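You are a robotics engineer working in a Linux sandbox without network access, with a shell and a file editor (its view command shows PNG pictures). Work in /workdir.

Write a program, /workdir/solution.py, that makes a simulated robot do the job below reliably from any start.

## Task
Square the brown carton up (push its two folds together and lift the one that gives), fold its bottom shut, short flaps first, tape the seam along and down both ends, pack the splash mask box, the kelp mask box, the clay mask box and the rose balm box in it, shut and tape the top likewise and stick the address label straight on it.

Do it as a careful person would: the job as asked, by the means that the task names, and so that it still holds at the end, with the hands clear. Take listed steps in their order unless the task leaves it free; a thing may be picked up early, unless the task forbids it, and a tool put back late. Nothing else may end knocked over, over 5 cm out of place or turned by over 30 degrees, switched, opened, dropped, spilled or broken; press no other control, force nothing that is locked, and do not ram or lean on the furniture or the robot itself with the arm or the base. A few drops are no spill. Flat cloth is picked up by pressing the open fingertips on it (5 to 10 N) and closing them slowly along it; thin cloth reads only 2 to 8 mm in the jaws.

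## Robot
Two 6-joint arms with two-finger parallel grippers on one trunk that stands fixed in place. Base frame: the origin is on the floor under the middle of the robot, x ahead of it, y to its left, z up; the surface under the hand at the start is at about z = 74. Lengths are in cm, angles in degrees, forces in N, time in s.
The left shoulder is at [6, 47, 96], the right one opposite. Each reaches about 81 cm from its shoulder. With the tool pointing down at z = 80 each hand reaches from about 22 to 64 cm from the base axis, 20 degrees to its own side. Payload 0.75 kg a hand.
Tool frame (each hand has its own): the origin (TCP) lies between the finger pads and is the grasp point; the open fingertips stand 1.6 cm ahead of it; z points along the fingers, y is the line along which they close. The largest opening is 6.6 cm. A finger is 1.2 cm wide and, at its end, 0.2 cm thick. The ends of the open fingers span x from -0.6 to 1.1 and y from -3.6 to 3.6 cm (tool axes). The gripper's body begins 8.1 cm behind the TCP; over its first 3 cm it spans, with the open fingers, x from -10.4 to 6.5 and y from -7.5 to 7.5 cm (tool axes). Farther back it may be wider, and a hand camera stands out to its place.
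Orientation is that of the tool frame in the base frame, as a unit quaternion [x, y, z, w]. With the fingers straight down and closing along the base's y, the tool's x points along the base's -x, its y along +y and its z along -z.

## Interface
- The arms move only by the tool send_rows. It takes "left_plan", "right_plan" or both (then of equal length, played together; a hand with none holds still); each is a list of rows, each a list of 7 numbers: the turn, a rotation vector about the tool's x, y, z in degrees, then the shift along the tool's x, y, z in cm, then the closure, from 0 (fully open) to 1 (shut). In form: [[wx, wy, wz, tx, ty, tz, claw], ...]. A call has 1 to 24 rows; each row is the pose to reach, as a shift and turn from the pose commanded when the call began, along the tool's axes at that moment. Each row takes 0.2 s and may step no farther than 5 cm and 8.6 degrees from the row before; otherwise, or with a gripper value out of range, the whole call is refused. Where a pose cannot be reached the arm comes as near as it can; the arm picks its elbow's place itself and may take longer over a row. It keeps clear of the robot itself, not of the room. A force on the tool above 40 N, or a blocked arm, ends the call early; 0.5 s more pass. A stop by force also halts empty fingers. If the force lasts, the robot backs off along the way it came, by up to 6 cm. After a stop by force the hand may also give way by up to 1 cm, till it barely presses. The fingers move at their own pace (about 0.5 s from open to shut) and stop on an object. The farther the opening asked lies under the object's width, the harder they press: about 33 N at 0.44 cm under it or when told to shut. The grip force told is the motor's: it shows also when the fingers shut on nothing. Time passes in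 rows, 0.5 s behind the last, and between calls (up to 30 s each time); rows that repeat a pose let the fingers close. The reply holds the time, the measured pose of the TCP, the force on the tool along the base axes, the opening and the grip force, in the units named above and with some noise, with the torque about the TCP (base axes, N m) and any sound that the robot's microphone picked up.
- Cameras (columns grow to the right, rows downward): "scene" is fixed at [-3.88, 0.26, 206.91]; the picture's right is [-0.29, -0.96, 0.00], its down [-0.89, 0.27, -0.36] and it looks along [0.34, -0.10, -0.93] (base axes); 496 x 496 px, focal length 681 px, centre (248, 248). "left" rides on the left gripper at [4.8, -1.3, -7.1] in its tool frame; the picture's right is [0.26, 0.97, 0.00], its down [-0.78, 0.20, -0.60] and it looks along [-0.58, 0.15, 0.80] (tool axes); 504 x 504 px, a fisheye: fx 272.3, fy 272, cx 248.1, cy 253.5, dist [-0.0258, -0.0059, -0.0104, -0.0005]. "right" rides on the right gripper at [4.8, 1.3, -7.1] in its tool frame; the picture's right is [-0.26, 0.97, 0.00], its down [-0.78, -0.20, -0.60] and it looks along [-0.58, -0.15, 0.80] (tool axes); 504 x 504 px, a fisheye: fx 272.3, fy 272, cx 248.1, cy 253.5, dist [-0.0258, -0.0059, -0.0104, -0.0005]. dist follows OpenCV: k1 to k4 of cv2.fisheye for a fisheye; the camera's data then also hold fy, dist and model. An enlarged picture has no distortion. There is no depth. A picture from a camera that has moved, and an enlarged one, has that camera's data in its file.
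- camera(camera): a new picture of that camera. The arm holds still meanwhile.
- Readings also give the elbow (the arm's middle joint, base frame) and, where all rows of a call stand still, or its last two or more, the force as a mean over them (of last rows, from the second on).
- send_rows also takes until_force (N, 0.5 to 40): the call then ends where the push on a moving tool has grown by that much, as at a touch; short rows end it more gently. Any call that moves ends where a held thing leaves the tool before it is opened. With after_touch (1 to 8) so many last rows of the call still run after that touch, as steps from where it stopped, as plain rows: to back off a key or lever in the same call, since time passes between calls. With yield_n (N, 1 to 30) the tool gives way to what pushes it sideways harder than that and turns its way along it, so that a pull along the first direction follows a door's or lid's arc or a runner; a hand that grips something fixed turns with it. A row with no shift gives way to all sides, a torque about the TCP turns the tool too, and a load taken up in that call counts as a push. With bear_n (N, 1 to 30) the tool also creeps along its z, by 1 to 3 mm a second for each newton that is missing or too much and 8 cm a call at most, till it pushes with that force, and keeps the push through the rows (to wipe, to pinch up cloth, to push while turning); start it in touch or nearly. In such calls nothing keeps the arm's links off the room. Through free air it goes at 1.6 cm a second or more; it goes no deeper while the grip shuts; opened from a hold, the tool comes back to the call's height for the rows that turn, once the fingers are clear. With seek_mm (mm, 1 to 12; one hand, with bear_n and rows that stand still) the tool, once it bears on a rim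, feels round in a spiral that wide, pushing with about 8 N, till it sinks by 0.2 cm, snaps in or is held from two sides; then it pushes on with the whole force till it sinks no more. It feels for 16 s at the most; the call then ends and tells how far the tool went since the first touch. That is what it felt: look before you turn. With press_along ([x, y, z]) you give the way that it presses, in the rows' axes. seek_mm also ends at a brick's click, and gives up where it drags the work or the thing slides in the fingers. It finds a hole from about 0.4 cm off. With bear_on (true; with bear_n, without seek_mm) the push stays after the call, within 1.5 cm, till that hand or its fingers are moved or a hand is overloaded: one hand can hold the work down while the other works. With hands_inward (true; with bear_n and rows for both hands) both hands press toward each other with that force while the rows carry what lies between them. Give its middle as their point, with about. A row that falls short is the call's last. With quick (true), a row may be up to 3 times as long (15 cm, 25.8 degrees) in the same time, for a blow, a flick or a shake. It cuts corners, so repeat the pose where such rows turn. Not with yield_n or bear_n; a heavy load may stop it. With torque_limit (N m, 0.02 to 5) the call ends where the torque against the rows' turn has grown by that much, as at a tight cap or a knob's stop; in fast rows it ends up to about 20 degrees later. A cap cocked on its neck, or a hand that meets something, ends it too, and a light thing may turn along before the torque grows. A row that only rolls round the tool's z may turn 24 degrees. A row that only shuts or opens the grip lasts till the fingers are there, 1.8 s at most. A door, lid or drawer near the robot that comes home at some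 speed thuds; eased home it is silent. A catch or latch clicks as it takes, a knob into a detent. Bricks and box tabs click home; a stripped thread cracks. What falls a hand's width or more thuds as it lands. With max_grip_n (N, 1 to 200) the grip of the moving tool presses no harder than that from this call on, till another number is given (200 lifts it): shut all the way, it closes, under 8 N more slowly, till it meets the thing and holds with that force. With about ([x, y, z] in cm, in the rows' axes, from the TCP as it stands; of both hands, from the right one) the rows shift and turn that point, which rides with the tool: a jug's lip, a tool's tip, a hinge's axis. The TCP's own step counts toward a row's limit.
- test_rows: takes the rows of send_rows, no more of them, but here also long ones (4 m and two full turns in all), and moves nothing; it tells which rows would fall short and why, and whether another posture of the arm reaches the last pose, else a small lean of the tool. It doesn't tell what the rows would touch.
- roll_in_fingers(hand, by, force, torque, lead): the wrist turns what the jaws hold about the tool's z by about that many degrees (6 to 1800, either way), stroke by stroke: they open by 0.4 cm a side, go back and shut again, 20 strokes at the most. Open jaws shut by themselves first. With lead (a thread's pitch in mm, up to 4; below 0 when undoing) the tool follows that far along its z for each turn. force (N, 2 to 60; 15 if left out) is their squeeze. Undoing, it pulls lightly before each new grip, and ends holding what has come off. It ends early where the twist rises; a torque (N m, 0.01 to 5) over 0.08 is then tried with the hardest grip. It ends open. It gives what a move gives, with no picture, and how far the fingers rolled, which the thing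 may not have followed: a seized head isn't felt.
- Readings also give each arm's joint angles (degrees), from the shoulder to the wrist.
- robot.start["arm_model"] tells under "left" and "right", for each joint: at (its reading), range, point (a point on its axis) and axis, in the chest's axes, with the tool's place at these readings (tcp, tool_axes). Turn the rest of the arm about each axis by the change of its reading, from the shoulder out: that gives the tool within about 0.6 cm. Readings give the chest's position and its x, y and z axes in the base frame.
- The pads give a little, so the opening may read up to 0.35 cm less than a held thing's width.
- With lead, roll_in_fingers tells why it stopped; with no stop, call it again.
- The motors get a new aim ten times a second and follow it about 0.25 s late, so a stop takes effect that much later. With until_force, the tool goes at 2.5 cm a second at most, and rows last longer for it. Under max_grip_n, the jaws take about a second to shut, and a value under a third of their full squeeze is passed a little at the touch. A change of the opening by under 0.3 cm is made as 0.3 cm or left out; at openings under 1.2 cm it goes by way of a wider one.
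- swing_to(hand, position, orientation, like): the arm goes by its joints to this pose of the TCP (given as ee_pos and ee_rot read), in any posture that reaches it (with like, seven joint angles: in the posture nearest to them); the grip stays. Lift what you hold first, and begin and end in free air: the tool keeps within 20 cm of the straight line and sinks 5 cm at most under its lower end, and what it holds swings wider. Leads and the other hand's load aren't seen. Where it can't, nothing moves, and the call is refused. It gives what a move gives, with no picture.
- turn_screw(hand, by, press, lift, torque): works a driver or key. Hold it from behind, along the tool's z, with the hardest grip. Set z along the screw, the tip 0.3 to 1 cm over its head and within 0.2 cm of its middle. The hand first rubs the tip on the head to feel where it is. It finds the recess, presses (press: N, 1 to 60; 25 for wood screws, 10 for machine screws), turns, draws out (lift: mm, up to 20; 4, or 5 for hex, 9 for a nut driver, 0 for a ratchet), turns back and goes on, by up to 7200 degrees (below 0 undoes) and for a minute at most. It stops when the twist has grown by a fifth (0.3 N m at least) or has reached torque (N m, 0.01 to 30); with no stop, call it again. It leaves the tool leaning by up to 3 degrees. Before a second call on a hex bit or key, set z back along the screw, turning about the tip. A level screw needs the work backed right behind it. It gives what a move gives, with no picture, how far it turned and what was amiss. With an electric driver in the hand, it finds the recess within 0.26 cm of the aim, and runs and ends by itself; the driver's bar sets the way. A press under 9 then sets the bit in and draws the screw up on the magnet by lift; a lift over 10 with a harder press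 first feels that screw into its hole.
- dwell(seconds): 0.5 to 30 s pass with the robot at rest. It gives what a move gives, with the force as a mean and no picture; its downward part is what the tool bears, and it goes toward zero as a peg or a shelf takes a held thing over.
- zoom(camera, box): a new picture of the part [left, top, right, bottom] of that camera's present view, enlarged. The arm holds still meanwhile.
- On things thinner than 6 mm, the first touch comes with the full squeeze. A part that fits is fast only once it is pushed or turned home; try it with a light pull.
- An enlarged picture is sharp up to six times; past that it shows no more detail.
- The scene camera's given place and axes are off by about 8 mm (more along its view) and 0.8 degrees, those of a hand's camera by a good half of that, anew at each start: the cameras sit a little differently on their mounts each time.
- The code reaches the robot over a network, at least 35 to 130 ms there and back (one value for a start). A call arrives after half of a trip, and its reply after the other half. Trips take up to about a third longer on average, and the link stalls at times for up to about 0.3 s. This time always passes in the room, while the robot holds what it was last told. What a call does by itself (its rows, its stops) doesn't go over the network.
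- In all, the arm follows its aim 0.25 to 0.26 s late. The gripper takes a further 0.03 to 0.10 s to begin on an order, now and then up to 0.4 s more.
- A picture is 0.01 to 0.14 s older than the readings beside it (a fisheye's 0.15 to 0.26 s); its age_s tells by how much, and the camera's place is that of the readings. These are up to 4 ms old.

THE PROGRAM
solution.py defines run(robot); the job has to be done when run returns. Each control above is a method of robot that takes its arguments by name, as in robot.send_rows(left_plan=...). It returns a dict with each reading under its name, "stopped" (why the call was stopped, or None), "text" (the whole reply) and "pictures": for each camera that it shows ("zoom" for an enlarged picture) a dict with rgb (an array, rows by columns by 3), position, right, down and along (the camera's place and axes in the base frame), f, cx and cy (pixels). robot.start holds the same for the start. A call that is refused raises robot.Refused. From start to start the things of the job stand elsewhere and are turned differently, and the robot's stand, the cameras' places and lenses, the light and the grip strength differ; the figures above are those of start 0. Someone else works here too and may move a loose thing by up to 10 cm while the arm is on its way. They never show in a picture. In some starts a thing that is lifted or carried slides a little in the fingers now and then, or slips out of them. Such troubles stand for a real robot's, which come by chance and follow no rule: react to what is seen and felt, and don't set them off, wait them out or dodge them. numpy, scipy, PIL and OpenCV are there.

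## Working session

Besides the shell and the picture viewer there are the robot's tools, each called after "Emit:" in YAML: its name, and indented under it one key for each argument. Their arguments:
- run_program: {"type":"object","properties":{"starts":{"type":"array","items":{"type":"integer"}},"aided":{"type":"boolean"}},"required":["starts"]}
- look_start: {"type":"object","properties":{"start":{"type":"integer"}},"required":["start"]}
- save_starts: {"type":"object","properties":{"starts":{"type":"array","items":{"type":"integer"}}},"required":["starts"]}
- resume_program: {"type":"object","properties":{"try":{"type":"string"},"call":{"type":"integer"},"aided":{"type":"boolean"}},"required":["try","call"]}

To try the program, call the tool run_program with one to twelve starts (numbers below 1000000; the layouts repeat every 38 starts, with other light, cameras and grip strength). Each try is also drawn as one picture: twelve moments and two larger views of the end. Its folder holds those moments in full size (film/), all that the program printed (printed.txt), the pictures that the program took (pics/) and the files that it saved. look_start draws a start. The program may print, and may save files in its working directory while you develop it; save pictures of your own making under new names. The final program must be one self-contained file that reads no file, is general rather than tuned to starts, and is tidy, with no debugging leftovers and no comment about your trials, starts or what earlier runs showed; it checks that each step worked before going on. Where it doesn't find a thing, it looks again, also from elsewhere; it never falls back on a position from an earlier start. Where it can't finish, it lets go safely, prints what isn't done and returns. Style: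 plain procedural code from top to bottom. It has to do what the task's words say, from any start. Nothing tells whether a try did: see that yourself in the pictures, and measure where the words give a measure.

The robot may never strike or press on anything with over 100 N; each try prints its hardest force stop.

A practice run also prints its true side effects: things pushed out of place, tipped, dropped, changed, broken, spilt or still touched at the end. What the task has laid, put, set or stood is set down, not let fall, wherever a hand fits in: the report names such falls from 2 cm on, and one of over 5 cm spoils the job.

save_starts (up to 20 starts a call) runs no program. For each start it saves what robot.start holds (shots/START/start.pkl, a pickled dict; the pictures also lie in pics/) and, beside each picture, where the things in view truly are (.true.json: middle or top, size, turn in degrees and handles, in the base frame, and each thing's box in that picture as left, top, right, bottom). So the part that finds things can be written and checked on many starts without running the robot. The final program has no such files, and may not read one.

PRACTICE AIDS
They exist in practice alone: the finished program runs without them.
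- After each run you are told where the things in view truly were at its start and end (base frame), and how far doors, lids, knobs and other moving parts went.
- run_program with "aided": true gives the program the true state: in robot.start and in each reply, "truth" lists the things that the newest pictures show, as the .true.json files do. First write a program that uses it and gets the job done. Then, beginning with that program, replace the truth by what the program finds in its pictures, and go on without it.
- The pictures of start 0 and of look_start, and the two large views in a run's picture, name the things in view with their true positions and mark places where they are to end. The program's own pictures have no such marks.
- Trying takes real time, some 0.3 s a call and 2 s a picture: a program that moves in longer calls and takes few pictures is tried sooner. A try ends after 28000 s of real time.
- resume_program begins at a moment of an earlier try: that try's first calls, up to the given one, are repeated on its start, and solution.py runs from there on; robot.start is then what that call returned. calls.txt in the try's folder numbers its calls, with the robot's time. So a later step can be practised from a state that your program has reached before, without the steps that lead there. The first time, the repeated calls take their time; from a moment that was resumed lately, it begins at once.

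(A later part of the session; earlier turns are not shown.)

Emit:
run_program:
  starts: [230,231,232,233,234,235,236,237,238,239,240,241]
  aided: false

```text
start 230: the program ran to its end; ended at 1685 s after 1016 calls; force stops 0; side effects: none; picture: runs/142_start230/film.png
truly, at the start (base frame, cm): brown carton middle [41.2, -8.3, 74.2], turned -90.0 degrees; splash mask box middle [35.7, 9.8, 76.3], turned 0.0 degrees; brown carton inside top [36.2, -8.3, 81.8], turned -90.0 degrees; kelp mask box middle [54.0, 9.1, 75.8], turned -61.0 degrees; clay mask box middle [43.7, 31.9, 76.3], turned -104.0 degrees; rose balm box middle [31.2, 24.7, 75.6], turned 108.0 degrees; address label middle [52.7, 22.8, 81.5], turned -90.0 degrees; brown carton left bottom flap middle [32.2, -4.7, 74.8], turned to 0.0 degrees (shut 90.0, open 0.0); brown carton front bottom flap middle [31.8, -8.3, 74.2], turned to 0.0 degrees (shut 90.0, open 0.0); brown carton left wall middle [41.2, -4.7, 74.8], turned to 2.0 degrees (shut 90.0, open 0.0); brown carton back bottom flap middle [31.8, -23.2, 75.1], turned to 0.0 degrees (shut 90.0, open 0.0); brown carton back wall middle [41.2, -23.2, 75.1], turned to 178.0 degrees (shut 90.0, open 0.0); brown carton left top flap middle [50.2, -4.7, 74.8], turned to 0.0 degrees (shut 90.0, open 0.0); brown carton front top flap middle [50.6, -8.3, 74.2], turned to 0.0 degrees (shut 90.0, open 0.0); brown carton back top flap middle [50.6, -23.2, 75.1], turned to 0.0 degrees (shut 90.0, open 0.0); label feeder middle [55.3, 22.7, 77.7], turned -90.0 degrees
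truly, at the end (base frame, cm): brown carton middle [35.1, -15.8, 79.7], turned 147.0 degrees; brown carton inside top [39.3, -9.3, 74.8], turned 147.0 degrees; address label middle [41.1, -6.5, 85.5], turned -123.0 degrees; white clay brush middle [49.5, 51.7, 81.0], turned -90.0 degrees; pink massage stone middle [43.2, 51.8, 78.5], turned -90.0 degrees; kelp oil vial middle [29.7, 54.2, 76.8], turned -90.0 degrees; jade face roller middle [55.1, 51.8, 80.8], turned -90.0 degrees; small pink bowl middle [33.2, 46.7, 75.8], turned -90.0 degrees; red tape gun middle [44.6, -49.3, 76.9], turned 12.0 degrees; drying stand middle [48.7, 51.7, 75.5], turned -90.0 degrees
truly, parts that move: brown carton left bottom flap turns from 90 (shut) to 0 (open) degrees: 0 at the start, 0 to 148.7 on the way, 89.7 at the end; brown carton front bottom flap turns from 90 (shut) to 0 (open) degrees: 0 at the start, -38 to 90.7 on the way, 90 at the end; brown carton left wall turns from 90 (shut) to 0 (open) degrees: 2 at the start, 2 to 135 on the way, 89.9 at the end; brown carton back bottom flap turns from 90 (shut) to 0 (open) degrees: 0 at the start, -47.5 to 90.7 on the way, 90 at the end; brown carton back wall turns from 90 (shut) to 0 (open) degrees: 178 at the start, 45 to 178 on the way, 90.1 at the end; brown carton left top flap turns from 90 (shut) to 0 (open) degrees: 0 at the start, 0 to 135.3 on the way, 90 at the end; brown carton front top flap turns from 90 (shut) to 0 (open) degrees: 0 at the start, -72.3 to 90.3 on the way, 90.1 at the end; brown carton back top flap turns from 90 (shut) to 0 (open) degrees: 0 at the start, -74.6 to 90.3 on the way, 90.3 at the end
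The carton is packed, taped and labelled.

start 231: the program ran to its end; ended at 1841 s after 1060 calls; force stops 0; side effects: none; picture: runs/142_start231/film.png
truly, at the start (base frame, cm): brown carton middle [41.1, -11.6, 74.2], turned -101.0 degrees; splash mask box middle [33.8, 8.7, 76.3], turned 11.0 degrees; brown carton inside top [36.3, -10.7, 81.8], turned -101.0 degrees; kelp mask box middle [62.7, 6.4, 75.8], turned 107.0 degrees; clay mask box middle [34.8, 29.1, 76.3], turned -79.0 degrees; rose balm box middle [32.0, 18.6, 75.6], turned 73.0 degrees; address label middle [48.6, 27.0, 81.5], turned -90.0 degrees; brown carton front bottom flap middle [31.9, -9.8, 74.2], turned to 0.0 degrees (shut 90.0, open 0.0); brown carton left bottom flap middle [33.0, -6.4, 74.8], turned to 0.0 degrees (shut 90.0, open 0.0); brown carton back bottom flap middle [29.1, -24.5, 75.1], turned to 0.0 degrees (shut 90.0, open 0.0); brown carton left wall middle [41.8, -8.2, 74.8], turned to 2.0 degrees (shut 90.0, open 0.0); brown carton back wall middle [38.3, -26.3, 75.1], turned to 178.0 degrees (shut 90.0, open 0.0); brown carton front top flap middle [50.3, -13.4, 74.2], turned to 0.0 degrees (shut 90.0, open 0.0); brown carton left top flap middle [50.6, -9.9, 74.8], turned to 0.0 degrees (shut 90.0, open 0.0); brown carton back top flap middle [47.5, -28.1, 75.1], turned to 0.0 degrees (shut 90.0, open 0.0); label feeder middle [51.2, 27.0, 77.7], turned -90.0 degrees
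truly, at the end (base frame, cm): brown carton middle [35.4, -15.6, 79.7], turned 146.0 degrees; address label middle [41.3, -6.7, 85.5], turned -124.0 degrees; pink massage stone middle [43.2, 51.8, 78.5], turned -90.0 degrees; kelp oil vial middle [29.7, 54.2, 76.8], turned -90.0 degrees; small pink bowl middle [33.2, 46.7, 75.8], turned -90.0 degrees; red tape gun middle [45.2, -50.4, 76.9], turned 8.0 degrees; drying stand middle [48.7, 51.7, 75.5], turned -90.0 degrees
truly, parts that move: brown carton front bottom flap turns from 90 (shut) to 0 (open) degrees: 0 at the start, -36.8 to 90.7 on the way, 90 at the end; brown carton left bottom flap turns from 90 (shut) to 0 (open) degrees: 0 at the start, 0 to 150.3 on the way, 89.7 at the end; brown carton back bottom flap turns from 90 (shut) to 0 (open) degrees: 0 at the start, -45.8 to 90.7 on the way, 90 at the end; brown carton left wall turns from 90 (shut) to 0 (open) degrees: 2 at the start, 2 to 135 on the way, 89.9 at the end; brown carton back wall turns from 90 (shut) to 0 (open) degrees: 178 at the start, 45 to 178 on the way, 90.1 at the end; brown carton front top flap turns from 90 (shut) to 0 (open) degrees: 0 at the start, -69.3 to 90.3 on the way, 89.9 at the end; brown carton left top flap turns from 90 (shut) to 0 (open) degrees: 0 at the start, 0 to 135.3 on the way, 90 at the end; brown carton back top flap turns from 90 (shut) to 0 (open) degrees: 0 at the start, -73 to 90.3 on the way, 90.3 at the end
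Trouble: the rose balm box slipped out of the fingers.
The carton is packed, taped and labelled.

start 232: the program ran to its end; ended at 1872 s after 1163 calls; force stops 0; side effects: none; picture: runs/142_start232/film.png
truly, at the start (base frame, cm): splash mask box middle [35.3, -5.7, 76.3], turned -160.0 degrees; brown carton inside top [41.2, -23.3, 81.8], turned -90.0 degrees; kelp mask box middle [62.7, -6.1, 75.8], turned -36.0 degrees; clay mask box middle [49.1, 17.6, 76.3], turned 155.0 degrees; rose balm box middle [38.1, 5.3, 75.6], turned -17.0 degrees; address label middle [57.7, 7.8, 81.5], turned -90.0 degrees; brown carton back wall middle [46.2, -38.2, 75.1], turned to 178.0 degrees (shut 90.0, open 0.0); brown carton right wall middle [46.2, -41.8, 74.4], turned to 2.0 degrees (shut 90.0, open 0.0); brown carton back top flap middle [55.6, -38.2, 75.1], turned to 0.0 degrees (shut 90.0, open 0.0); brown carton back bottom flap middle [36.8, -38.2, 75.1], turned to 0.0 degrees (shut 90.0, open 0.0); brown carton right top flap middle [55.2, -41.8, 74.4], turned to -0.0 degrees (shut 90.0, open 0.0); bamboo tray middle [47.7, 55.2, 75.5], turned -90.0 degrees; brown carton right bottom flap middle [37.2, -41.8, 74.4], turned to -0.0 degrees (shut 90.0, open 0.0); brown carton left wall middle [46.2, -19.7, 74.8], turned to 2.0 degrees (shut 90.0, open 0.0); brown carton front top flap middle [55.6, -23.3, 74.2], turned to 0.0 degrees (shut 90.0, open 0.0); brown carton front bottom flap middle [36.8, -23.3, 74.2], turned to 0.0 degrees (shut 90.0, open 0.0)
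truly, at the end (base frame, cm): brown carton middle [38.6, -24.1, 79.7], turned 151.0 degrees; brown carton inside top [42.3, -17.3, 74.8], turned 151.0 degrees; address label middle [43.9, -14.3, 85.5], turned -119.0 degrees; red tape gun middle [48.9, -64.3, 76.9], turned 9.0 degrees; bamboo tray middle [47.7, 55.2, 75.5], turned -90.0 degrees; pink massage stone middle [48.2, 36.8, 78.5], turned -90.0 degrees; white clay brush middle [54.5, 36.7, 81.0], turned -90.0 degrees; small pink bowl middle [38.2, 31.7, 75.8], turned -90.0 degrees; brown carton front top flap middle [40.5, -20.7, 85.3], turned to 90.2 degrees (shut 90.0, open 0.0); drying stand middle [53.7, 36.7, 75.5], turned -90.0 degrees
truly, parts that move: brown carton back wall turns from 90 (shut) to 0 (open) degrees: 178 at the start, 45 to 178 on the way, 90 at the end; brown carton right wall turns from 90 (shut) to 0 (open) degrees: 2 at the start, 2 to 135 on the way, 90 at the end; brown carton back top flap turns from 90 (shut) to 0 (open) degrees: 0 at the start, -74 to 90.4 on the way, 90.2 at the end; brown carton back bottom flap turns from 90 (shut) to 0 (open) degrees: 0 at the start, -43.1 to 90.4 on the way, 90 at the end; brown carton right top flap turns from 90 (shut) to 0 (open) degrees: -0 at the start, -0 to 135.3 on the way, 89.9 at the end; brown carton right bottom flap turns from 90 (shut) to 0 (open) degrees: -0 at the start, -0 to 150.5 on the way, 89.7 at the end; brown carton left wall turns from 90 (shut) to 0 (open) degrees: 2 at the start, 2 to 135 on the way, 90 at the end; brown carton front top flap turns from 90 (shut) to 0 (open) degrees: 0 at the start, -70.4 to 90.4 on the way, 90.2 at the end
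The carton is packed, taped and labelled.

start 233: the program ran to its end; ended at 1897 s after 1134 calls; force stops 0; side effects: none; picture: runs/142_start233/film.png
truly, at the start (base frame, cm): brown carton middle [46.5, -20.0, 74.2], turned -88.0 degrees; splash mask box middle [38.5, 3.5, 76.3], turned -17.0 degrees; brown carton inside top [41.6, -20.1, 81.8], turned -88.0 degrees; kelp mask box middle [54.0, 4.0, 75.8], turned -171.0 degrees; clay mask box middle [42.2, 18.9, 76.3], turned 178.0 degrees; rose balm box middle [28.9, 16.4, 75.6], turned 43.0 degrees; address label middle [54.4, 15.8, 81.5], turned -88.0 degrees; brown carton left bottom flap middle [37.4, -16.7, 74.8], turned to 0.0 degrees (shut 90.0, open 0.0); brown carton front bottom flap middle [37.1, -20.3, 74.2], turned to 0.0 degrees (shut 90.0, open 0.0); brown carton left wall middle [46.4, -16.4, 74.8], turned to 2.0 degrees (shut 90.0, open 0.0); brown carton back bottom flap middle [37.6, -35.2, 75.1], turned to 0.0 degrees (shut 90.0, open 0.0); brown carton back wall middle [47.0, -34.9, 75.1], turned to 178.0 degrees (shut 90.0, open 0.0); brown carton left top flap middle [55.4, -16.1, 74.8], turned to 0.0 degrees (shut 90.0, open 0.0); brown carton front top flap middle [55.9, -19.6, 74.2], turned to 0.0 degrees (shut 90.0, open 0.0); brown carton back top flap middle [56.4, -34.6, 75.1], turned to 0.0 degrees (shut 90.0, open 0.0); label feeder middle [57.0, 15.9, 77.7], turned -88.0 degrees
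truly, at the end (base frame, cm): brown carton middle [35.5, -15.4, 79.7], turned 147.0 degrees; address label middle [41.6, -5.9, 85.5], turned -123.0 degrees; kelp oil vial middle [29.7, 44.2, 76.8], turned -90.0 degrees; white clay brush middle [49.5, 41.7, 81.0], turned -90.0 degrees; red tape gun middle [45.7, -59.9, 76.9], turned 9.0 degrees; pink massage stone middle [43.2, 41.8, 78.5], turned -90.0 degrees; bamboo tray middle [42.7, 60.2, 75.5], turned -90.0 degrees; jade face roller middle [55.1, 41.8, 80.8], turned -90.0 degrees; small pink bowl middle [33.2, 36.7, 75.8], turned -90.0 degrees; drying stand middle [48.7, 41.7, 75.5], turned -90.0 degrees
truly, parts that move: brown carton left bottom flap turns from 90 (shut) to 0 (open) degrees: 0 at the start, -1.4 to 151.2 on the way, 89.7 at the end; brown carton front bottom flap turns from 90 (shut) to 0 (open) degrees: 0 at the start, -34.5 to 90.5 on the way, 90 at the end; brown carton left wall turns from 90 (shut) to 0 (open) degrees: 2 at the start, 2 to 135 on the way, 89.8 at the end; brown carton back bottom flap turns from 90 (shut) to 0 (open) degrees: 0 at the start, -47.6 to 90.5 on the way, 90 at the end; brown carton back wall turns from 90 (shut) to 0 (open) degrees: 178 at the start, 45 to 178 on the way, 90.2 at the end; brown carton left top flap turns from 90 (shut) to 0 (open) degrees: 0 at the start, 0 to 135.3 on the way, 89.9 at the end; brown carton front top flap turns from 90 (shut) to 0 (open) degrees: 0 at the start, -70.5 to 90.3 on the way, 90.1 at the end; brown carton back top flap turns from 90 (shut) to 0 (open) degrees: 0 at the start, -73.1 to 90.3 on the way, 90.2 at the end
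The carton is packed, taped and labelled.

start 234: the program ran to its end; ended at 2050 s after 1192 calls; force stops 0; side effects: none; picture: runs/142_start234/film.png
truly, at the start (base frame, cm): splash mask box middle [36.6, -7.2, 76.3], turned 5.0 degrees; brown carton inside top [37.7, -25.1, 81.8], turned -94.0 degrees; kelp mask box middle [57.2, -4.6, 75.8], turned -158.0 degrees; clay mask box middle [45.6, 10.6, 76.3], turned -65.0 degrees; rose balm box middle [31.8, 4.8, 75.6], turned -165.0 degrees; address label middle [55.2, 11.3, 81.5], turned -89.0 degrees; brown carton back wall middle [41.5, -40.4, 75.1], turned to 178.0 degrees (shut 90.0, open 0.0); brown carton back bottom flap middle [32.2, -39.7, 75.1], turned to 0.0 degrees (shut 90.0, open 0.0); brown carton back top flap middle [50.9, -41.1, 75.1], turned to 0.0 degrees (shut 90.0, open 0.0); brown carton left wall middle [42.9, -22.0, 74.8], turned to 2.0 degrees (shut 90.0, open 0.0); brown carton front bottom flap middle [33.3, -24.8, 74.2], turned to 0.0 degrees (shut 90.0, open 0.0); brown carton left bottom flap middle [33.9, -21.3, 74.8], turned to 0.0 degrees (shut 90.0, open 0.0); brown carton front top flap middle [52.0, -26.2, 74.2], turned to 0.0 degrees (shut 90.0, open 0.0); bamboo tray middle [42.7, 55.2, 75.5], turned -90.0 degrees; brown carton left top flap middle [51.8, -22.6, 74.8], turned to 0.0 degrees (shut 90.0, open 0.0); white clay brush middle [49.5, 36.7, 81.0], turned -90.0 degrees
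truly, at the end (base frame, cm): brown carton middle [35.2, -23.3, 79.7], turned 151.0 degrees; brown carton inside top [38.9, -16.6, 74.8], turned 151.0 degrees; address label middle [40.2, -13.7, 85.6], turned -120.0 degrees; bamboo tray middle [42.7, 55.2, 75.5], turned -90.0 degrees; red tape gun middle [44.9, -64.0, 76.9], turned 27.0 degrees; kelp oil vial middle [29.7, 39.2, 76.8], turned -90.0 degrees; white clay brush middle [49.5, 36.7, 81.0], turned -90.0 degrees; pink massage stone middle [43.2, 36.8, 78.5], turned -90.0 degrees; jade face roller middle [55.1, 36.8, 80.8], turned -90.0 degrees; small pink bowl middle [33.2, 31.7, 75.8], turned -90.0 degrees; drying stand middle [48.7, 36.7, 75.5], turned -90.0 degrees; brown carton front top flap middle [37.0, -20.0, 85.3], turned to 90.2 degrees (shut 90.0, open 0.0)
truly, parts that move: brown carton back wall turns from 90 (shut) to 0 (open) degrees: 178 at the start, 45 to 178 on the way, 90.1 at the end; brown carton back bottom flap turns from 90 (shut) to 0 (open) degrees: 0 at the start, -46.6 to 90.4 on the way, 90 at the end; brown carton back top flap turns from 90 (shut) to 0 (open) degrees: 0 at the start, -73.1 to 90.4 on the way, 90.3 at the end; brown carton left wall turns from 90 (shut) to 0 (open) degrees: 2 at the start, 2 to 135 on the way, 89.9 at the end; brown carton front bottom flap turns from 90 (shut) to 0 (open) degrees: 0 at the start, -36.7 to 90.4 on the way, 90 at the end; brown carton left bottom flap turns from 90 (shut) to 0 (open) degrees: 0 at the start, -1.5 to 151.3 on the way, 89.7 at the end; brown carton front top flap turns from 90 (shut) to 0 (open) degrees: 0 at the start, -70.3 to 90.4 on the way, 90.2 at the end; brown carton left top flap turns from 90 (shut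) to 0 (open) degrees: 0 at the start, 0 to 135.3 on the way, 90 at the end
Trouble: the rose balm box slipped out of the fingers.
Trouble: the gun slipped out of the fingers.
The carton is packed, taped and labelled.

start 235: the program ran to its end; ended at 1833 s after 1083 calls; force stops 0; side effects: none; picture: runs/142_start235/film.png
truly, at the start (base frame, cm): brown carton middle [44.7, -7.8, 74.2], turned -78.0 degrees; splash mask box middle [45.7, 16.7, 76.3], turned -41.0 degrees; brown carton inside top [39.8, -8.9, 81.8], turned -78.0 degrees; kelp mask box middle [65.8, 13.5, 75.8], turned 175.0 degrees; clay mask box middle [45.9, 31.6, 76.3], turned -174.0 degrees; rose balm box middle [31.9, 25.9, 75.6], turned -23.0 degrees; address label middle [59.8, 25.5, 81.5], turned -72.0 degrees; brown carton left bottom flap middle [35.1, -6.3, 74.8], turned to 0.0 degrees (shut 90.0, open 0.0); brown carton front bottom flap middle [35.5, -9.8, 74.2], turned to 0.0 degrees (shut 90.0, open 0.0); brown carton left wall middle [43.9, -4.4, 74.8], turned to 2.0 degrees (shut 90.0, open 0.0); brown carton back bottom flap middle [38.7, -24.5, 75.1], turned to 0.0 degrees (shut 90.0, open 0.0); brown carton left top flap middle [52.7, -2.4, 74.8], turned to 0.0 degrees (shut 90.0, open 0.0); brown carton front top flap middle [53.8, -5.8, 74.2], turned to 0.0 degrees (shut 90.0, open 0.0); brown carton back wall middle [47.9, -22.4, 75.1], turned to 178.0 degrees (shut 90.0, open 0.0); brown carton back top flap middle [57.1, -20.4, 75.1], turned to 0.0 degrees (shut 90.0, open 0.0); label feeder middle [62.3, 26.3, 77.7], turned -72.0 degrees
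truly, at the end (base frame, cm): brown carton middle [34.5, -14.8, 79.7], turned 148.0 degrees; address label middle [40.6, -5.5, 85.5], turned -122.0 degrees; kelp oil vial middle [34.7, 59.2, 76.8], turned -90.0 degrees; pink massage stone middle [48.2, 56.8, 78.5], turned -90.0 degrees; small pink bowl middle [38.2, 51.7, 75.8], turned -90.0 degrees; white clay brush middle [54.5, 56.7, 81.0], turned -90.0 degrees; jade face roller middle [60.1, 56.8, 80.8], turned -90.0 degrees; drying stand middle [53.7, 56.7, 75.5], turned -90.0 degrees; red tape gun middle [48.3, -39.9, 76.9], turned 0.0 degrees; bamboo tray middle [47.7, 75.2, 75.5], turned -90.0 degrees
truly, parts that move: brown carton left bottom flap turns from 90 (shut) to 0 (open) degrees: 0 at the start, -1.5 to 150.4 on the way, 89.7 at the end; brown carton front bottom flap turns from 90 (shut) to 0 (open) degrees: 0 at the start, -38 to 90.7 on the way, 90 at the end; brown carton left wall turns from 90 (shut) to 0 (open) degrees: 2 at the start, 2 to 135 on the way, 89.9 at the end; brown carton back bottom flap turns from 90 (shut) to 0 (open) degrees: 0 at the start, -46.7 to 90.7 on the way, 90 at the end; brown carton left top flap turns from 90 (shut) to 0 (open) degrees: 0 at the start, 0 to 135.3 on the way, 90 at the end; brown carton front top flap turns from 90 (shut) to 0 (open) degrees: 0 at the start, -71.9 to 90.5 on the way, 90.2 at the end; brown carton back wall turns from 90 (shut) to 0 (open) degrees: 178 at the start, 45 to 178 on the way, 90.1 at the end; brown carton back top flap turns from 90 (shut) to 0 (open) degrees: 0 at the start, -73.5 to 90.5 on the way, 90.3 at the end
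The carton is packed, taped and labelled.

start 236: the program ran to its end; ended at 1912 s after 1116 calls; force stops 0; side effects: none; picture: runs/142_start236/film.png
truly, at the start (base frame, cm): brown carton middle [47.6, -16.4, 74.2], turned -70.0 degrees; splash mask box middle [41.0, 2.1, 76.3], turned -3.0 degrees; brown carton inside top [43.0, -18.1, 81.8], turned -70.0 degrees; kelp mask box middle [59.4, 3.0, 75.8], turned 167.0 degrees; clay mask box middle [42.9, 11.8, 76.3], turned -59.0 degrees; rose balm box middle [33.3, 13.2, 75.6], turned 109.0 degrees; address label middle [62.6, 16.0, 81.5], turned -98.0 degrees; brown carton left bottom flap middle [38.0, -16.2, 74.8], turned to 0.0 degrees (shut 90.0, open 0.0); brown carton front bottom flap middle [38.8, -19.6, 74.2], turned to 0.0 degrees (shut 90.0, open 0.0); brown carton left wall middle [46.5, -13.1, 74.8], turned to 2.0 degrees (shut 90.0, open 0.0); brown carton back bottom flap middle [43.9, -33.7, 75.1], turned to 0.0 degrees (shut 90.0, open 0.0); bamboo tray middle [47.7, 65.2, 75.5], turned -90.0 degrees; kelp oil vial middle [34.7, 49.2, 76.8], turned -90.0 degrees; brown carton back wall middle [52.7, -30.5, 75.1], turned to 178.0 degrees (shut 90.0, open 0.0); brown carton left top flap middle [54.9, -10.1, 74.8], turned to 0.0 degrees (shut 90.0, open 0.0); pink massage stone middle [48.2, 46.8, 78.5], turned -90.0 degrees
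truly, at the end (base frame, cm): brown carton middle [34.3, -15.2, 79.7], turned 147.0 degrees; address label middle [40.2, -5.9, 85.6], turned -123.0 degrees; pink massage stone middle [48.2, 46.8, 78.5], turned -90.0 degrees; small pink bowl middle [38.2, 41.7, 75.8], turned -90.0 degrees; drying stand middle [53.7, 46.7, 75.5], turned -90.0 degrees; red tape gun middle [60.0, -54.6, 76.9], turned 17.0 degrees
truly, parts that move: brown carton left bottom flap turns from 90 (shut) to 0 (open) degrees: 0 at the start, -1.5 to 147.7 on the way, 89.7 at the end; brown carton front bottom flap turns from 90 (shut) to 0 (open) degrees: 0 at the start, -34.2 to 90.4 on the way, 90 at the end; brown carton left wall turns from 90 (shut) to 0 (open) degrees: 2 at the start, 2 to 135 on the way, 89.9 at the end; brown carton back bottom flap turns from 90 (shut) to 0 (open) degrees: 0 at the start, -48.1 to 90.4 on the way, 90 at the end; brown carton back wall turns from 90 (shut) to 0 (open) degrees: 178 at the start, 45 to 178 on the way, 90.1 at the end; brown carton left top flap turns from 90 (shut) to 0 (open) degrees: 0 at the start, 0 to 135.3 on the way, 90 at the end; brown carton front top flap turns from 90 (shut) to 0 (open) degrees: 0 at the start, -69.5 to 90.4 on the way, 90.1 at the end; brown carton back top flap turns from 90 (shut) to 0 (open) degrees: 0 at the start, -74.3 to 90.4 on the way, 90.3 at the end
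The carton is packed, taped and labelled.

start 237: the program ran to its end; ended at 1959 s after 1150 calls; force stops 0; side effects: none; picture: runs/142_start237/film.png
truly, at the start (base frame, cm): brown carton middle [45.2, -33.2, 74.2], turned -79.0 degrees; splash mask box middle [36.7, -11.5, 76.3], turned -5.0 degrees; brown carton inside top [40.3, -34.1, 81.8], turned -79.0 degrees; kelp mask box middle [58.1, -8.1, 75.8], turned 170.0 degrees; clay mask box middle [42.9, 2.9, 76.3], turned -45.0 degrees; rose balm box middle [32.9, 10.0, 75.6], turned -100.0 degrees; address label middle [54.6, 7.0, 81.5], turned -96.0 degrees; brown carton front bottom flap middle [36.0, -34.9, 74.2], turned to 0.0 degrees (shut 90.0, open 0.0); brown carton left bottom flap middle [35.7, -31.4, 74.8], turned to 0.0 degrees (shut 90.0, open 0.0); brown carton back bottom flap middle [38.8, -49.7, 75.1], turned to 0.0 degrees (shut 90.0, open 0.0); brown carton left wall middle [44.5, -29.7, 74.8], turned to 2.0 degrees (shut 90.0, open 0.0); brown carton back wall middle [48.0, -47.9, 75.1], turned to 178.0 degrees (shut 90.0, open 0.0); brown carton left top flap middle [53.4, -28.1, 74.8], turned to 0.0 degrees (shut 90.0, open 0.0); brown carton front top flap middle [54.4, -31.4, 74.2], turned to 0.0 degrees (shut 90.0, open 0.0); brown carton back top flap middle [57.2, -46.2, 75.1], turned to 0.0 degrees (shut 90.0, open 0.0); small pink bowl middle [38.2, 26.7, 75.8], turned -90.0 degrees
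truly, at the end (base frame, cm): brown carton middle [37.3, -22.8, 79.7], turned 152.0 degrees; brown carton inside top [40.9, -16.0, 74.8], turned 152.0 degrees; address label middle [42.5, -13.1, 85.5], turned -118.0 degrees; red tape gun middle [57.6, -71.1, 76.9], turned -9.0 degrees; brown carton front top flap middle [39.1, -19.4, 85.3], turned to 90.2 degrees (shut 90.0, open 0.0); small pink bowl middle [38.2, 26.7, 75.8], turned -90.0 degrees
truly, parts that move: brown carton front bottom flap turns from 90 (shut) to 0 (open) degrees: 0 at the start, -36.3 to 90.7 on the way, 90 at the end; brown carton left bottom flap turns from 90 (shut) to 0 (open) degrees: 0 at the start, 0 to 149.3 on the way, 89.7 at the end; brown carton back bottom flap turns from 90 (shut) to 0 (open) degrees: 0 at the start, -47.5 to 90.7 on the way, 90 at the end; brown carton left wall turns from 90 (shut) to 0 (open) degrees: 2 at the start, 2 to 135 on the way, 89.9 at the end; brown carton back wall turns from 90 (shut) to 0 (open) degrees: 178 at the start, 45 to 178 on the way, 90.1 at the end; brown carton left top flap turns from 90 (shut) to 0 (open) degrees: 0 at the start, 0 to 135.3 on the way, 90 at the end; brown carton front top flap turns from 90 (shut) to 0 (open) degrees: 0 at the start, -71 to 90.5 on the way, 90.2 at the end; brown carton back top flap turns from 90 (shut) to 0 (open) degrees: 0 at the start, -75 to 90.5 on the way, 90.3 at the end
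The carton is packed, taped and labelled.

start 238: the program ran to its end; ended at 1948 s after 1189 calls; force stops 0; side effects: none; picture: runs/142_start238/film.png
truly, at the start (base frame, cm): brown carton middle [51.9, -24.6, 74.2], turned -72.0 degrees; splash mask box middle [40.2, -7.2, 76.3], turned 6.0 degrees; brown carton inside top [47.2, -26.1, 81.8], turned -72.0 degrees; kelp mask box middle [60.5, -3.5, 75.8], turned -63.0 degrees; clay mask box middle [45.7, 3.0, 76.3], turned 173.0 degrees; rose balm box middle [43.7, 11.9, 75.6], turned -98.0 degrees; address label middle [56.0, 11.1, 81.5], turned -80.0 degrees; brown carton left bottom flap middle [42.3, -24.0, 74.8], turned to 0.0 degrees (shut 90.0, open 0.0); brown carton front bottom flap middle [43.0, -27.5, 74.2], turned to 0.0 degrees (shut 90.0, open 0.0); brown carton left wall middle [50.8, -21.2, 74.8], turned to 2.0 degrees (shut 90.0, open 0.0); bamboo tray middle [47.7, 55.2, 75.5], turned -90.0 degrees; brown carton back bottom flap middle [47.6, -41.7, 75.1], turned to 0.0 degrees (shut 90.0, open 0.0); brown carton left top flap middle [59.4, -18.4, 74.8], turned to 0.0 degrees (shut 90.0, open 0.0); kelp oil vial middle [34.7, 39.2, 76.8], turned -90.0 degrees; brown carton back wall middle [56.5, -38.8, 75.1], turned to 178.0 degrees (shut 90.0, open 0.0); brown carton front top flap middle [60.8, -21.6, 74.2], turned to 0.0 degrees (shut 90.0, open 0.0)
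truly, at the end (base frame, cm): brown carton middle [35.2, -23.1, 79.7], turned 151.0 degrees; address label middle [40.3, -13.5, 85.5], turned -120.0 degrees; jade face roller middle [60.1, 36.8, 80.8], turned -90.0 degrees; red tape gun middle [59.4, -64.4, 76.9], turned 12.0 degrees; brown carton front top flap middle [37.0, -19.7, 85.3], turned to 89.9 degrees (shut 90.0, open 0.0); drying stand middle [53.7, 36.7, 75.5], turned -90.0 degrees
truly, parts that move: brown carton left bottom flap turns from 90 (shut) to 0 (open) degrees: 0 at the start, -1.5 to 150.7 on the way, 89.7 at the end; brown carton front bottom flap turns from 90 (shut) to 0 (open) degrees: 0 at the start, -35.8 to 90.4 on the way, 90 at the end; brown carton left wall turns from 90 (shut) to 0 (open) degrees: 2 at the start, 2 to 135 on the way, 89.9 at the end; brown carton back bottom flap turns from 90 (shut) to 0 (open) degrees: 0 at the start, -46.6 to 90.4 on the way, 90 at the end; brown carton left top flap turns from 90 (shut) to 0 (open) degrees: 0 at the start, 0 to 135.3 on the way, 90 at the end; brown carton back wall turns from 90 (shut) to 0 (open) degrees: 178 at the start, 45 to 178 on the way, 90.1 at the end; brown carton front top flap turns from 90 (shut) to 0 (open) degrees: 0 at the start, -70.7 to 90.3 on the way, 89.9 at the end; brown carton right bottom flap turns from 90 (shut) to 0 (open) degrees: -0 at the start, -0 to 150.3 on the way, 89.8 at the end
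The carton is packed, taped and labelled.

start 239: the program ran to its end; ended at 1727 s after 1035 calls; force stops 0; side effects: none; picture: runs/142_start239/film.png
truly, at the start (base frame, cm): brown carton middle [41.3, -9.1, 74.2], turned -103.0 degrees; splash mask box middle [35.7, 9.8, 76.3], turned 0.0 degrees; brown carton inside top [36.4, -8.0, 81.8], turned -103.0 degrees; kelp mask box middle [50.6, 9.8, 75.8], turned -16.0 degrees; clay mask box middle [32.1, 18.9, 76.3], turned 63.0 degrees; rose balm box middle [38.4, 28.0, 75.6], turned 7.0 degrees; address label middle [50.5, 22.5, 81.5], turned -80.0 degrees; brown carton front bottom flap middle [32.1, -7.0, 74.2], turned to 0.0 degrees (shut 90.0, open 0.0); brown carton left bottom flap middle [33.3, -3.7, 74.8], turned to 0.0 degrees (shut 90.0, open 0.0); brown carton left wall middle [42.1, -5.7, 74.8], turned to 2.0 degrees (shut 90.0, open 0.0); brown carton back bottom flap middle [28.8, -21.6, 75.1], turned to 0.0 degrees (shut 90.0, open 0.0); brown carton back wall middle [37.9, -23.7, 75.1], turned to 178.0 degrees (shut 90.0, open 0.0); label feeder middle [53.0, 23.0, 77.7], turned -80.0 degrees; brown carton left top flap middle [50.8, -7.7, 74.8], turned to 0.0 degrees (shut 90.0, open 0.0); brown carton front top flap middle [50.4, -11.2, 74.2], turned to 0.0 degrees (shut 90.0, open 0.0); brown carton back top flap middle [47.1, -25.8, 75.1], turned to 0.0 degrees (shut 90.0, open 0.0)
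truly, at the end (base frame, cm): brown carton middle [34.0, -15.2, 79.7], turned 146.0 degrees; address label middle [40.1, -5.8, 85.5], turned -123.0 degrees; red tape gun middle [48.9, -53.0, 76.9], turned 12.0 degrees; drying stand middle [48.7, 51.7, 75.5], turned -90.0 degrees
truly, parts that move: brown carton front bottom flap turns from 90 (shut) to 0 (open) degrees: 0 at the start, -35.8 to 90.4 on the way, 90 at the end; brown carton left bottom flap turns from 90 (shut) to 0 (open) degrees: 0 at the start, 0 to 150.5 on the way, 89.7 at the end; brown carton left wall turns from 90 (shut) to 0 (open) degrees: 2 at the start, 2 to 135 on the way, 89.8 at the end; brown carton back bottom flap turns from 90 (shut) to 0 (open) degrees: 0 at the start, -47.3 to 90.4 on the way, 90 at the end; brown carton back wall turns from 90 (shut) to 0 (open) degrees: 178 at the start, 45 to 178 on the way, 90.2 at the end; brown carton left top flap turns from 90 (shut) to 0 (open) degrees: 0 at the start, 0 to 135.3 on the way, 90 at the end; brown carton front top flap turns from 90 (shut) to 0 (open) degrees: 0 at the start, -71 to 90.3 on the way, 90 at the end; brown carton back top flap turns from 90 (shut) to 0 (open) degrees: 0 at the start, -72.6 to 90.3 on the way, 90.3 at the end
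The carton is packed, taped and labelled.

start 240: the program ran to its end; ended at 1796 s after 1092 calls; force stops 0; side effects: none; picture: runs/142_start240/film.png
truly, at the start (base frame, cm): brown carton middle [47.7, -14.8, 74.2], turned -103.0 degrees; splash mask box middle [43.1, 3.4, 76.3], turned -2.0 degrees; brown carton inside top [42.9, -13.6, 81.8], turned -103.0 degrees; kelp mask box middle [60.5, 5.1, 75.8], turned 178.0 degrees; clay mask box middle [57.4, 21.7, 76.3], turned 19.0 degrees; rose balm box middle [47.7, 12.7, 75.6], turned 165.0 degrees; address label middle [66.9, 16.2, 81.5], turned -83.0 degrees; brown carton back wall middle [44.2, -29.4, 75.1], turned to 178.0 degrees (shut 90.0, open 0.0); brown carton back bottom flap middle [35.1, -27.2, 75.1], turned to 0.0 degrees (shut 90.0, open 0.0); brown carton back top flap middle [53.4, -31.5, 75.1], turned to 0.0 degrees (shut 90.0, open 0.0); brown carton front bottom flap middle [38.6, -12.6, 74.2], turned to 0.0 degrees (shut 90.0, open 0.0); brown carton left wall middle [48.5, -11.3, 74.8], turned to 2.0 degrees (shut 90.0, open 0.0); brown carton left bottom flap middle [39.7, -9.3, 74.8], turned to 0.0 degrees (shut 90.0, open 0.0); brown carton front top flap middle [56.8, -16.9, 74.2], turned to 0.0 degrees (shut 90.0, open 0.0); brown carton left top flap middle [57.3, -13.4, 74.8], turned to 0.0 degrees (shut 90.0, open 0.0); small pink bowl middle [43.2, 41.7, 75.8], turned -90.0 degrees
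truly, at the end (base frame, cm): brown carton middle [37.8, -16.2, 79.7], turned 146.0 degrees; brown carton inside top [42.1, -9.8, 74.8], turned 146.0 degrees; address label middle [44.0, -6.9, 85.6], turned -123.0 degrees; kelp oil vial middle [39.7, 49.2, 76.8], turned -90.0 degrees; pink massage stone middle [53.2, 46.8, 78.5], turned -90.0 degrees; small pink bowl middle [43.2, 41.7, 75.8], turned -90.0 degrees; white clay brush middle [59.5, 46.7, 81.0], turned -90.0 degrees; jade face roller middle [65.1, 46.8, 80.8], turned -90.0 degrees; drying stand middle [58.7, 46.7, 75.5], turned -90.0 degrees
truly, parts that move: brown carton back wall turns from 90 (shut) to 0 (open) degrees: 178 at the start, 45 to 178 on the way, 90.1 at the end; brown carton back bottom flap turns from 90 (shut) to 0 (open) degrees: 0 at the start, -45.6 to 90.6 on the way, 90 at the end; brown carton back top flap turns from 90 (shut) to 0 (open) degrees: 0 at the start, -73.1 to 90.3 on the way, 90.3 at the end; brown carton front bottom flap turns from 90 (shut) to 0 (open) degrees: 0 at the start, -34.3 to 90.5 on the way, 90 at the end; brown carton left wall turns from 90 (shut) to 0 (open) degrees: 2 at the start, 2 to 135 on the way, 89.9 at the end; brown carton left bottom flap turns from 90 (shut) to 0 (open) degrees: 0 at the start, 0 to 146.9 on the way, 89.7 at the end; brown carton front top flap turns from 90 (shut) to 0 (open) degrees: 0 at the start, -72.7 to 90.3 on the way, 90.2 at the end; brown carton left top flap turns from 90 (shut) to 0 (open) degrees: 0 at the start, 0 to 135.3 on the way, 90 at the end
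The carton is packed, taped and labelled.

start 241: the program ran to its end; ended at 1732 s after 1028 calls; force stops 0; side effects: none; picture: runs/142_start241/film.png
truly, at the start (base frame, cm): brown carton middle [40.9, -7.4, 74.2], turned -69.0 degrees; splash mask box middle [46.3, 12.3, 76.3], turned 5.0 degrees; brown carton inside top [36.3, -9.2, 81.8], turned -69.0 degrees; kelp mask box middle [62.3, 18.1, 75.8], turned -155.0 degrees; clay mask box middle [45.4, 27.3, 76.3], turned 112.0 degrees; rose balm box middle [35.5, 22.3, 75.6], turned -65.0 degrees; address label middle [57.1, 31.0, 81.5], turned -79.0 degrees; brown carton left bottom flap middle [31.2, -7.4, 74.8], turned to 0.0 degrees (shut 90.0, open 0.0); brown carton front bottom flap middle [32.1, -10.9, 74.2], turned to 0.0 degrees (shut 90.0, open 0.0); brown carton left wall middle [39.6, -4.2, 74.8], turned to 2.0 degrees (shut 90.0, open 0.0); brown carton back bottom flap middle [37.6, -24.8, 75.1], turned to 0.0 degrees (shut 90.0, open 0.0); brown carton back wall middle [46.3, -21.4, 75.1], turned to 178.0 degrees (shut 90.0, open 0.0); brown carton left top flap middle [48.0, -0.9, 74.8], turned to 0.0 degrees (shut 90.0, open 0.0); label feeder middle [59.7, 31.5, 77.7], turned -79.0 degrees; brown carton front top flap middle [49.6, -4.0, 74.2], turned to 0.0 degrees (shut 90.0, open 0.0); brown carton back top flap middle [55.1, -18.0, 75.1], turned to 0.0 degrees (shut 90.0, open 0.0)
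truly, at the end (base frame, cm): brown carton middle [35.4, -16.0, 79.7], turned 147.0 degrees; brown carton inside top [39.6, -9.6, 74.8], turned 147.0 degrees; address label middle [41.0, -6.3, 85.5], turned -123.0 degrees; small pink bowl middle [38.2, 51.7, 75.8], turned -90.0 degrees; red tape gun middle [54.0, -45.3, 76.9], turned 8.0 degrees
truly, parts that move: brown carton left bottom flap turns from 90 (shut) to 0 (open) degrees: 0 at the start, -1.4 to 147.2 on the way, 89.7 at the end; brown carton front bottom flap turns from 90 (shut) to 0 (open) degrees: 0 at the start, -41.3 to 90.5 on the way, 90 at the end; brown carton left wall turns from 90 (shut) to 0 (open) degrees: 2 at the start, 2 to 135 on the way, 89.8 at the end; brown carton back bottom flap turns from 90 (shut) to 0 (open) degrees: 0 at the start, -42.4 to 90.5 on the way, 90 at the end; brown carton back wall turns from 90 (shut) to 0 (open) degrees: 178 at the start, 45 to 178 on the way, 90.2 at the end; brown carton left top flap turns from 90 (shut) to 0 (open) degrees: 0 at the start, 0 to 135.3 on the way, 89.9 at the end; brown carton front top flap turns from 90 (shut) to 0 (open) degrees: 0 at the start, -71.4 to 90.3 on the way, 90 at the end; brown carton back top flap turns from 90 (shut) to 0 (open) degrees: 0 at the start, -72.8 to 90.3 on the way, 90.2 at the end
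The carton is packed, taped and labelled.
```

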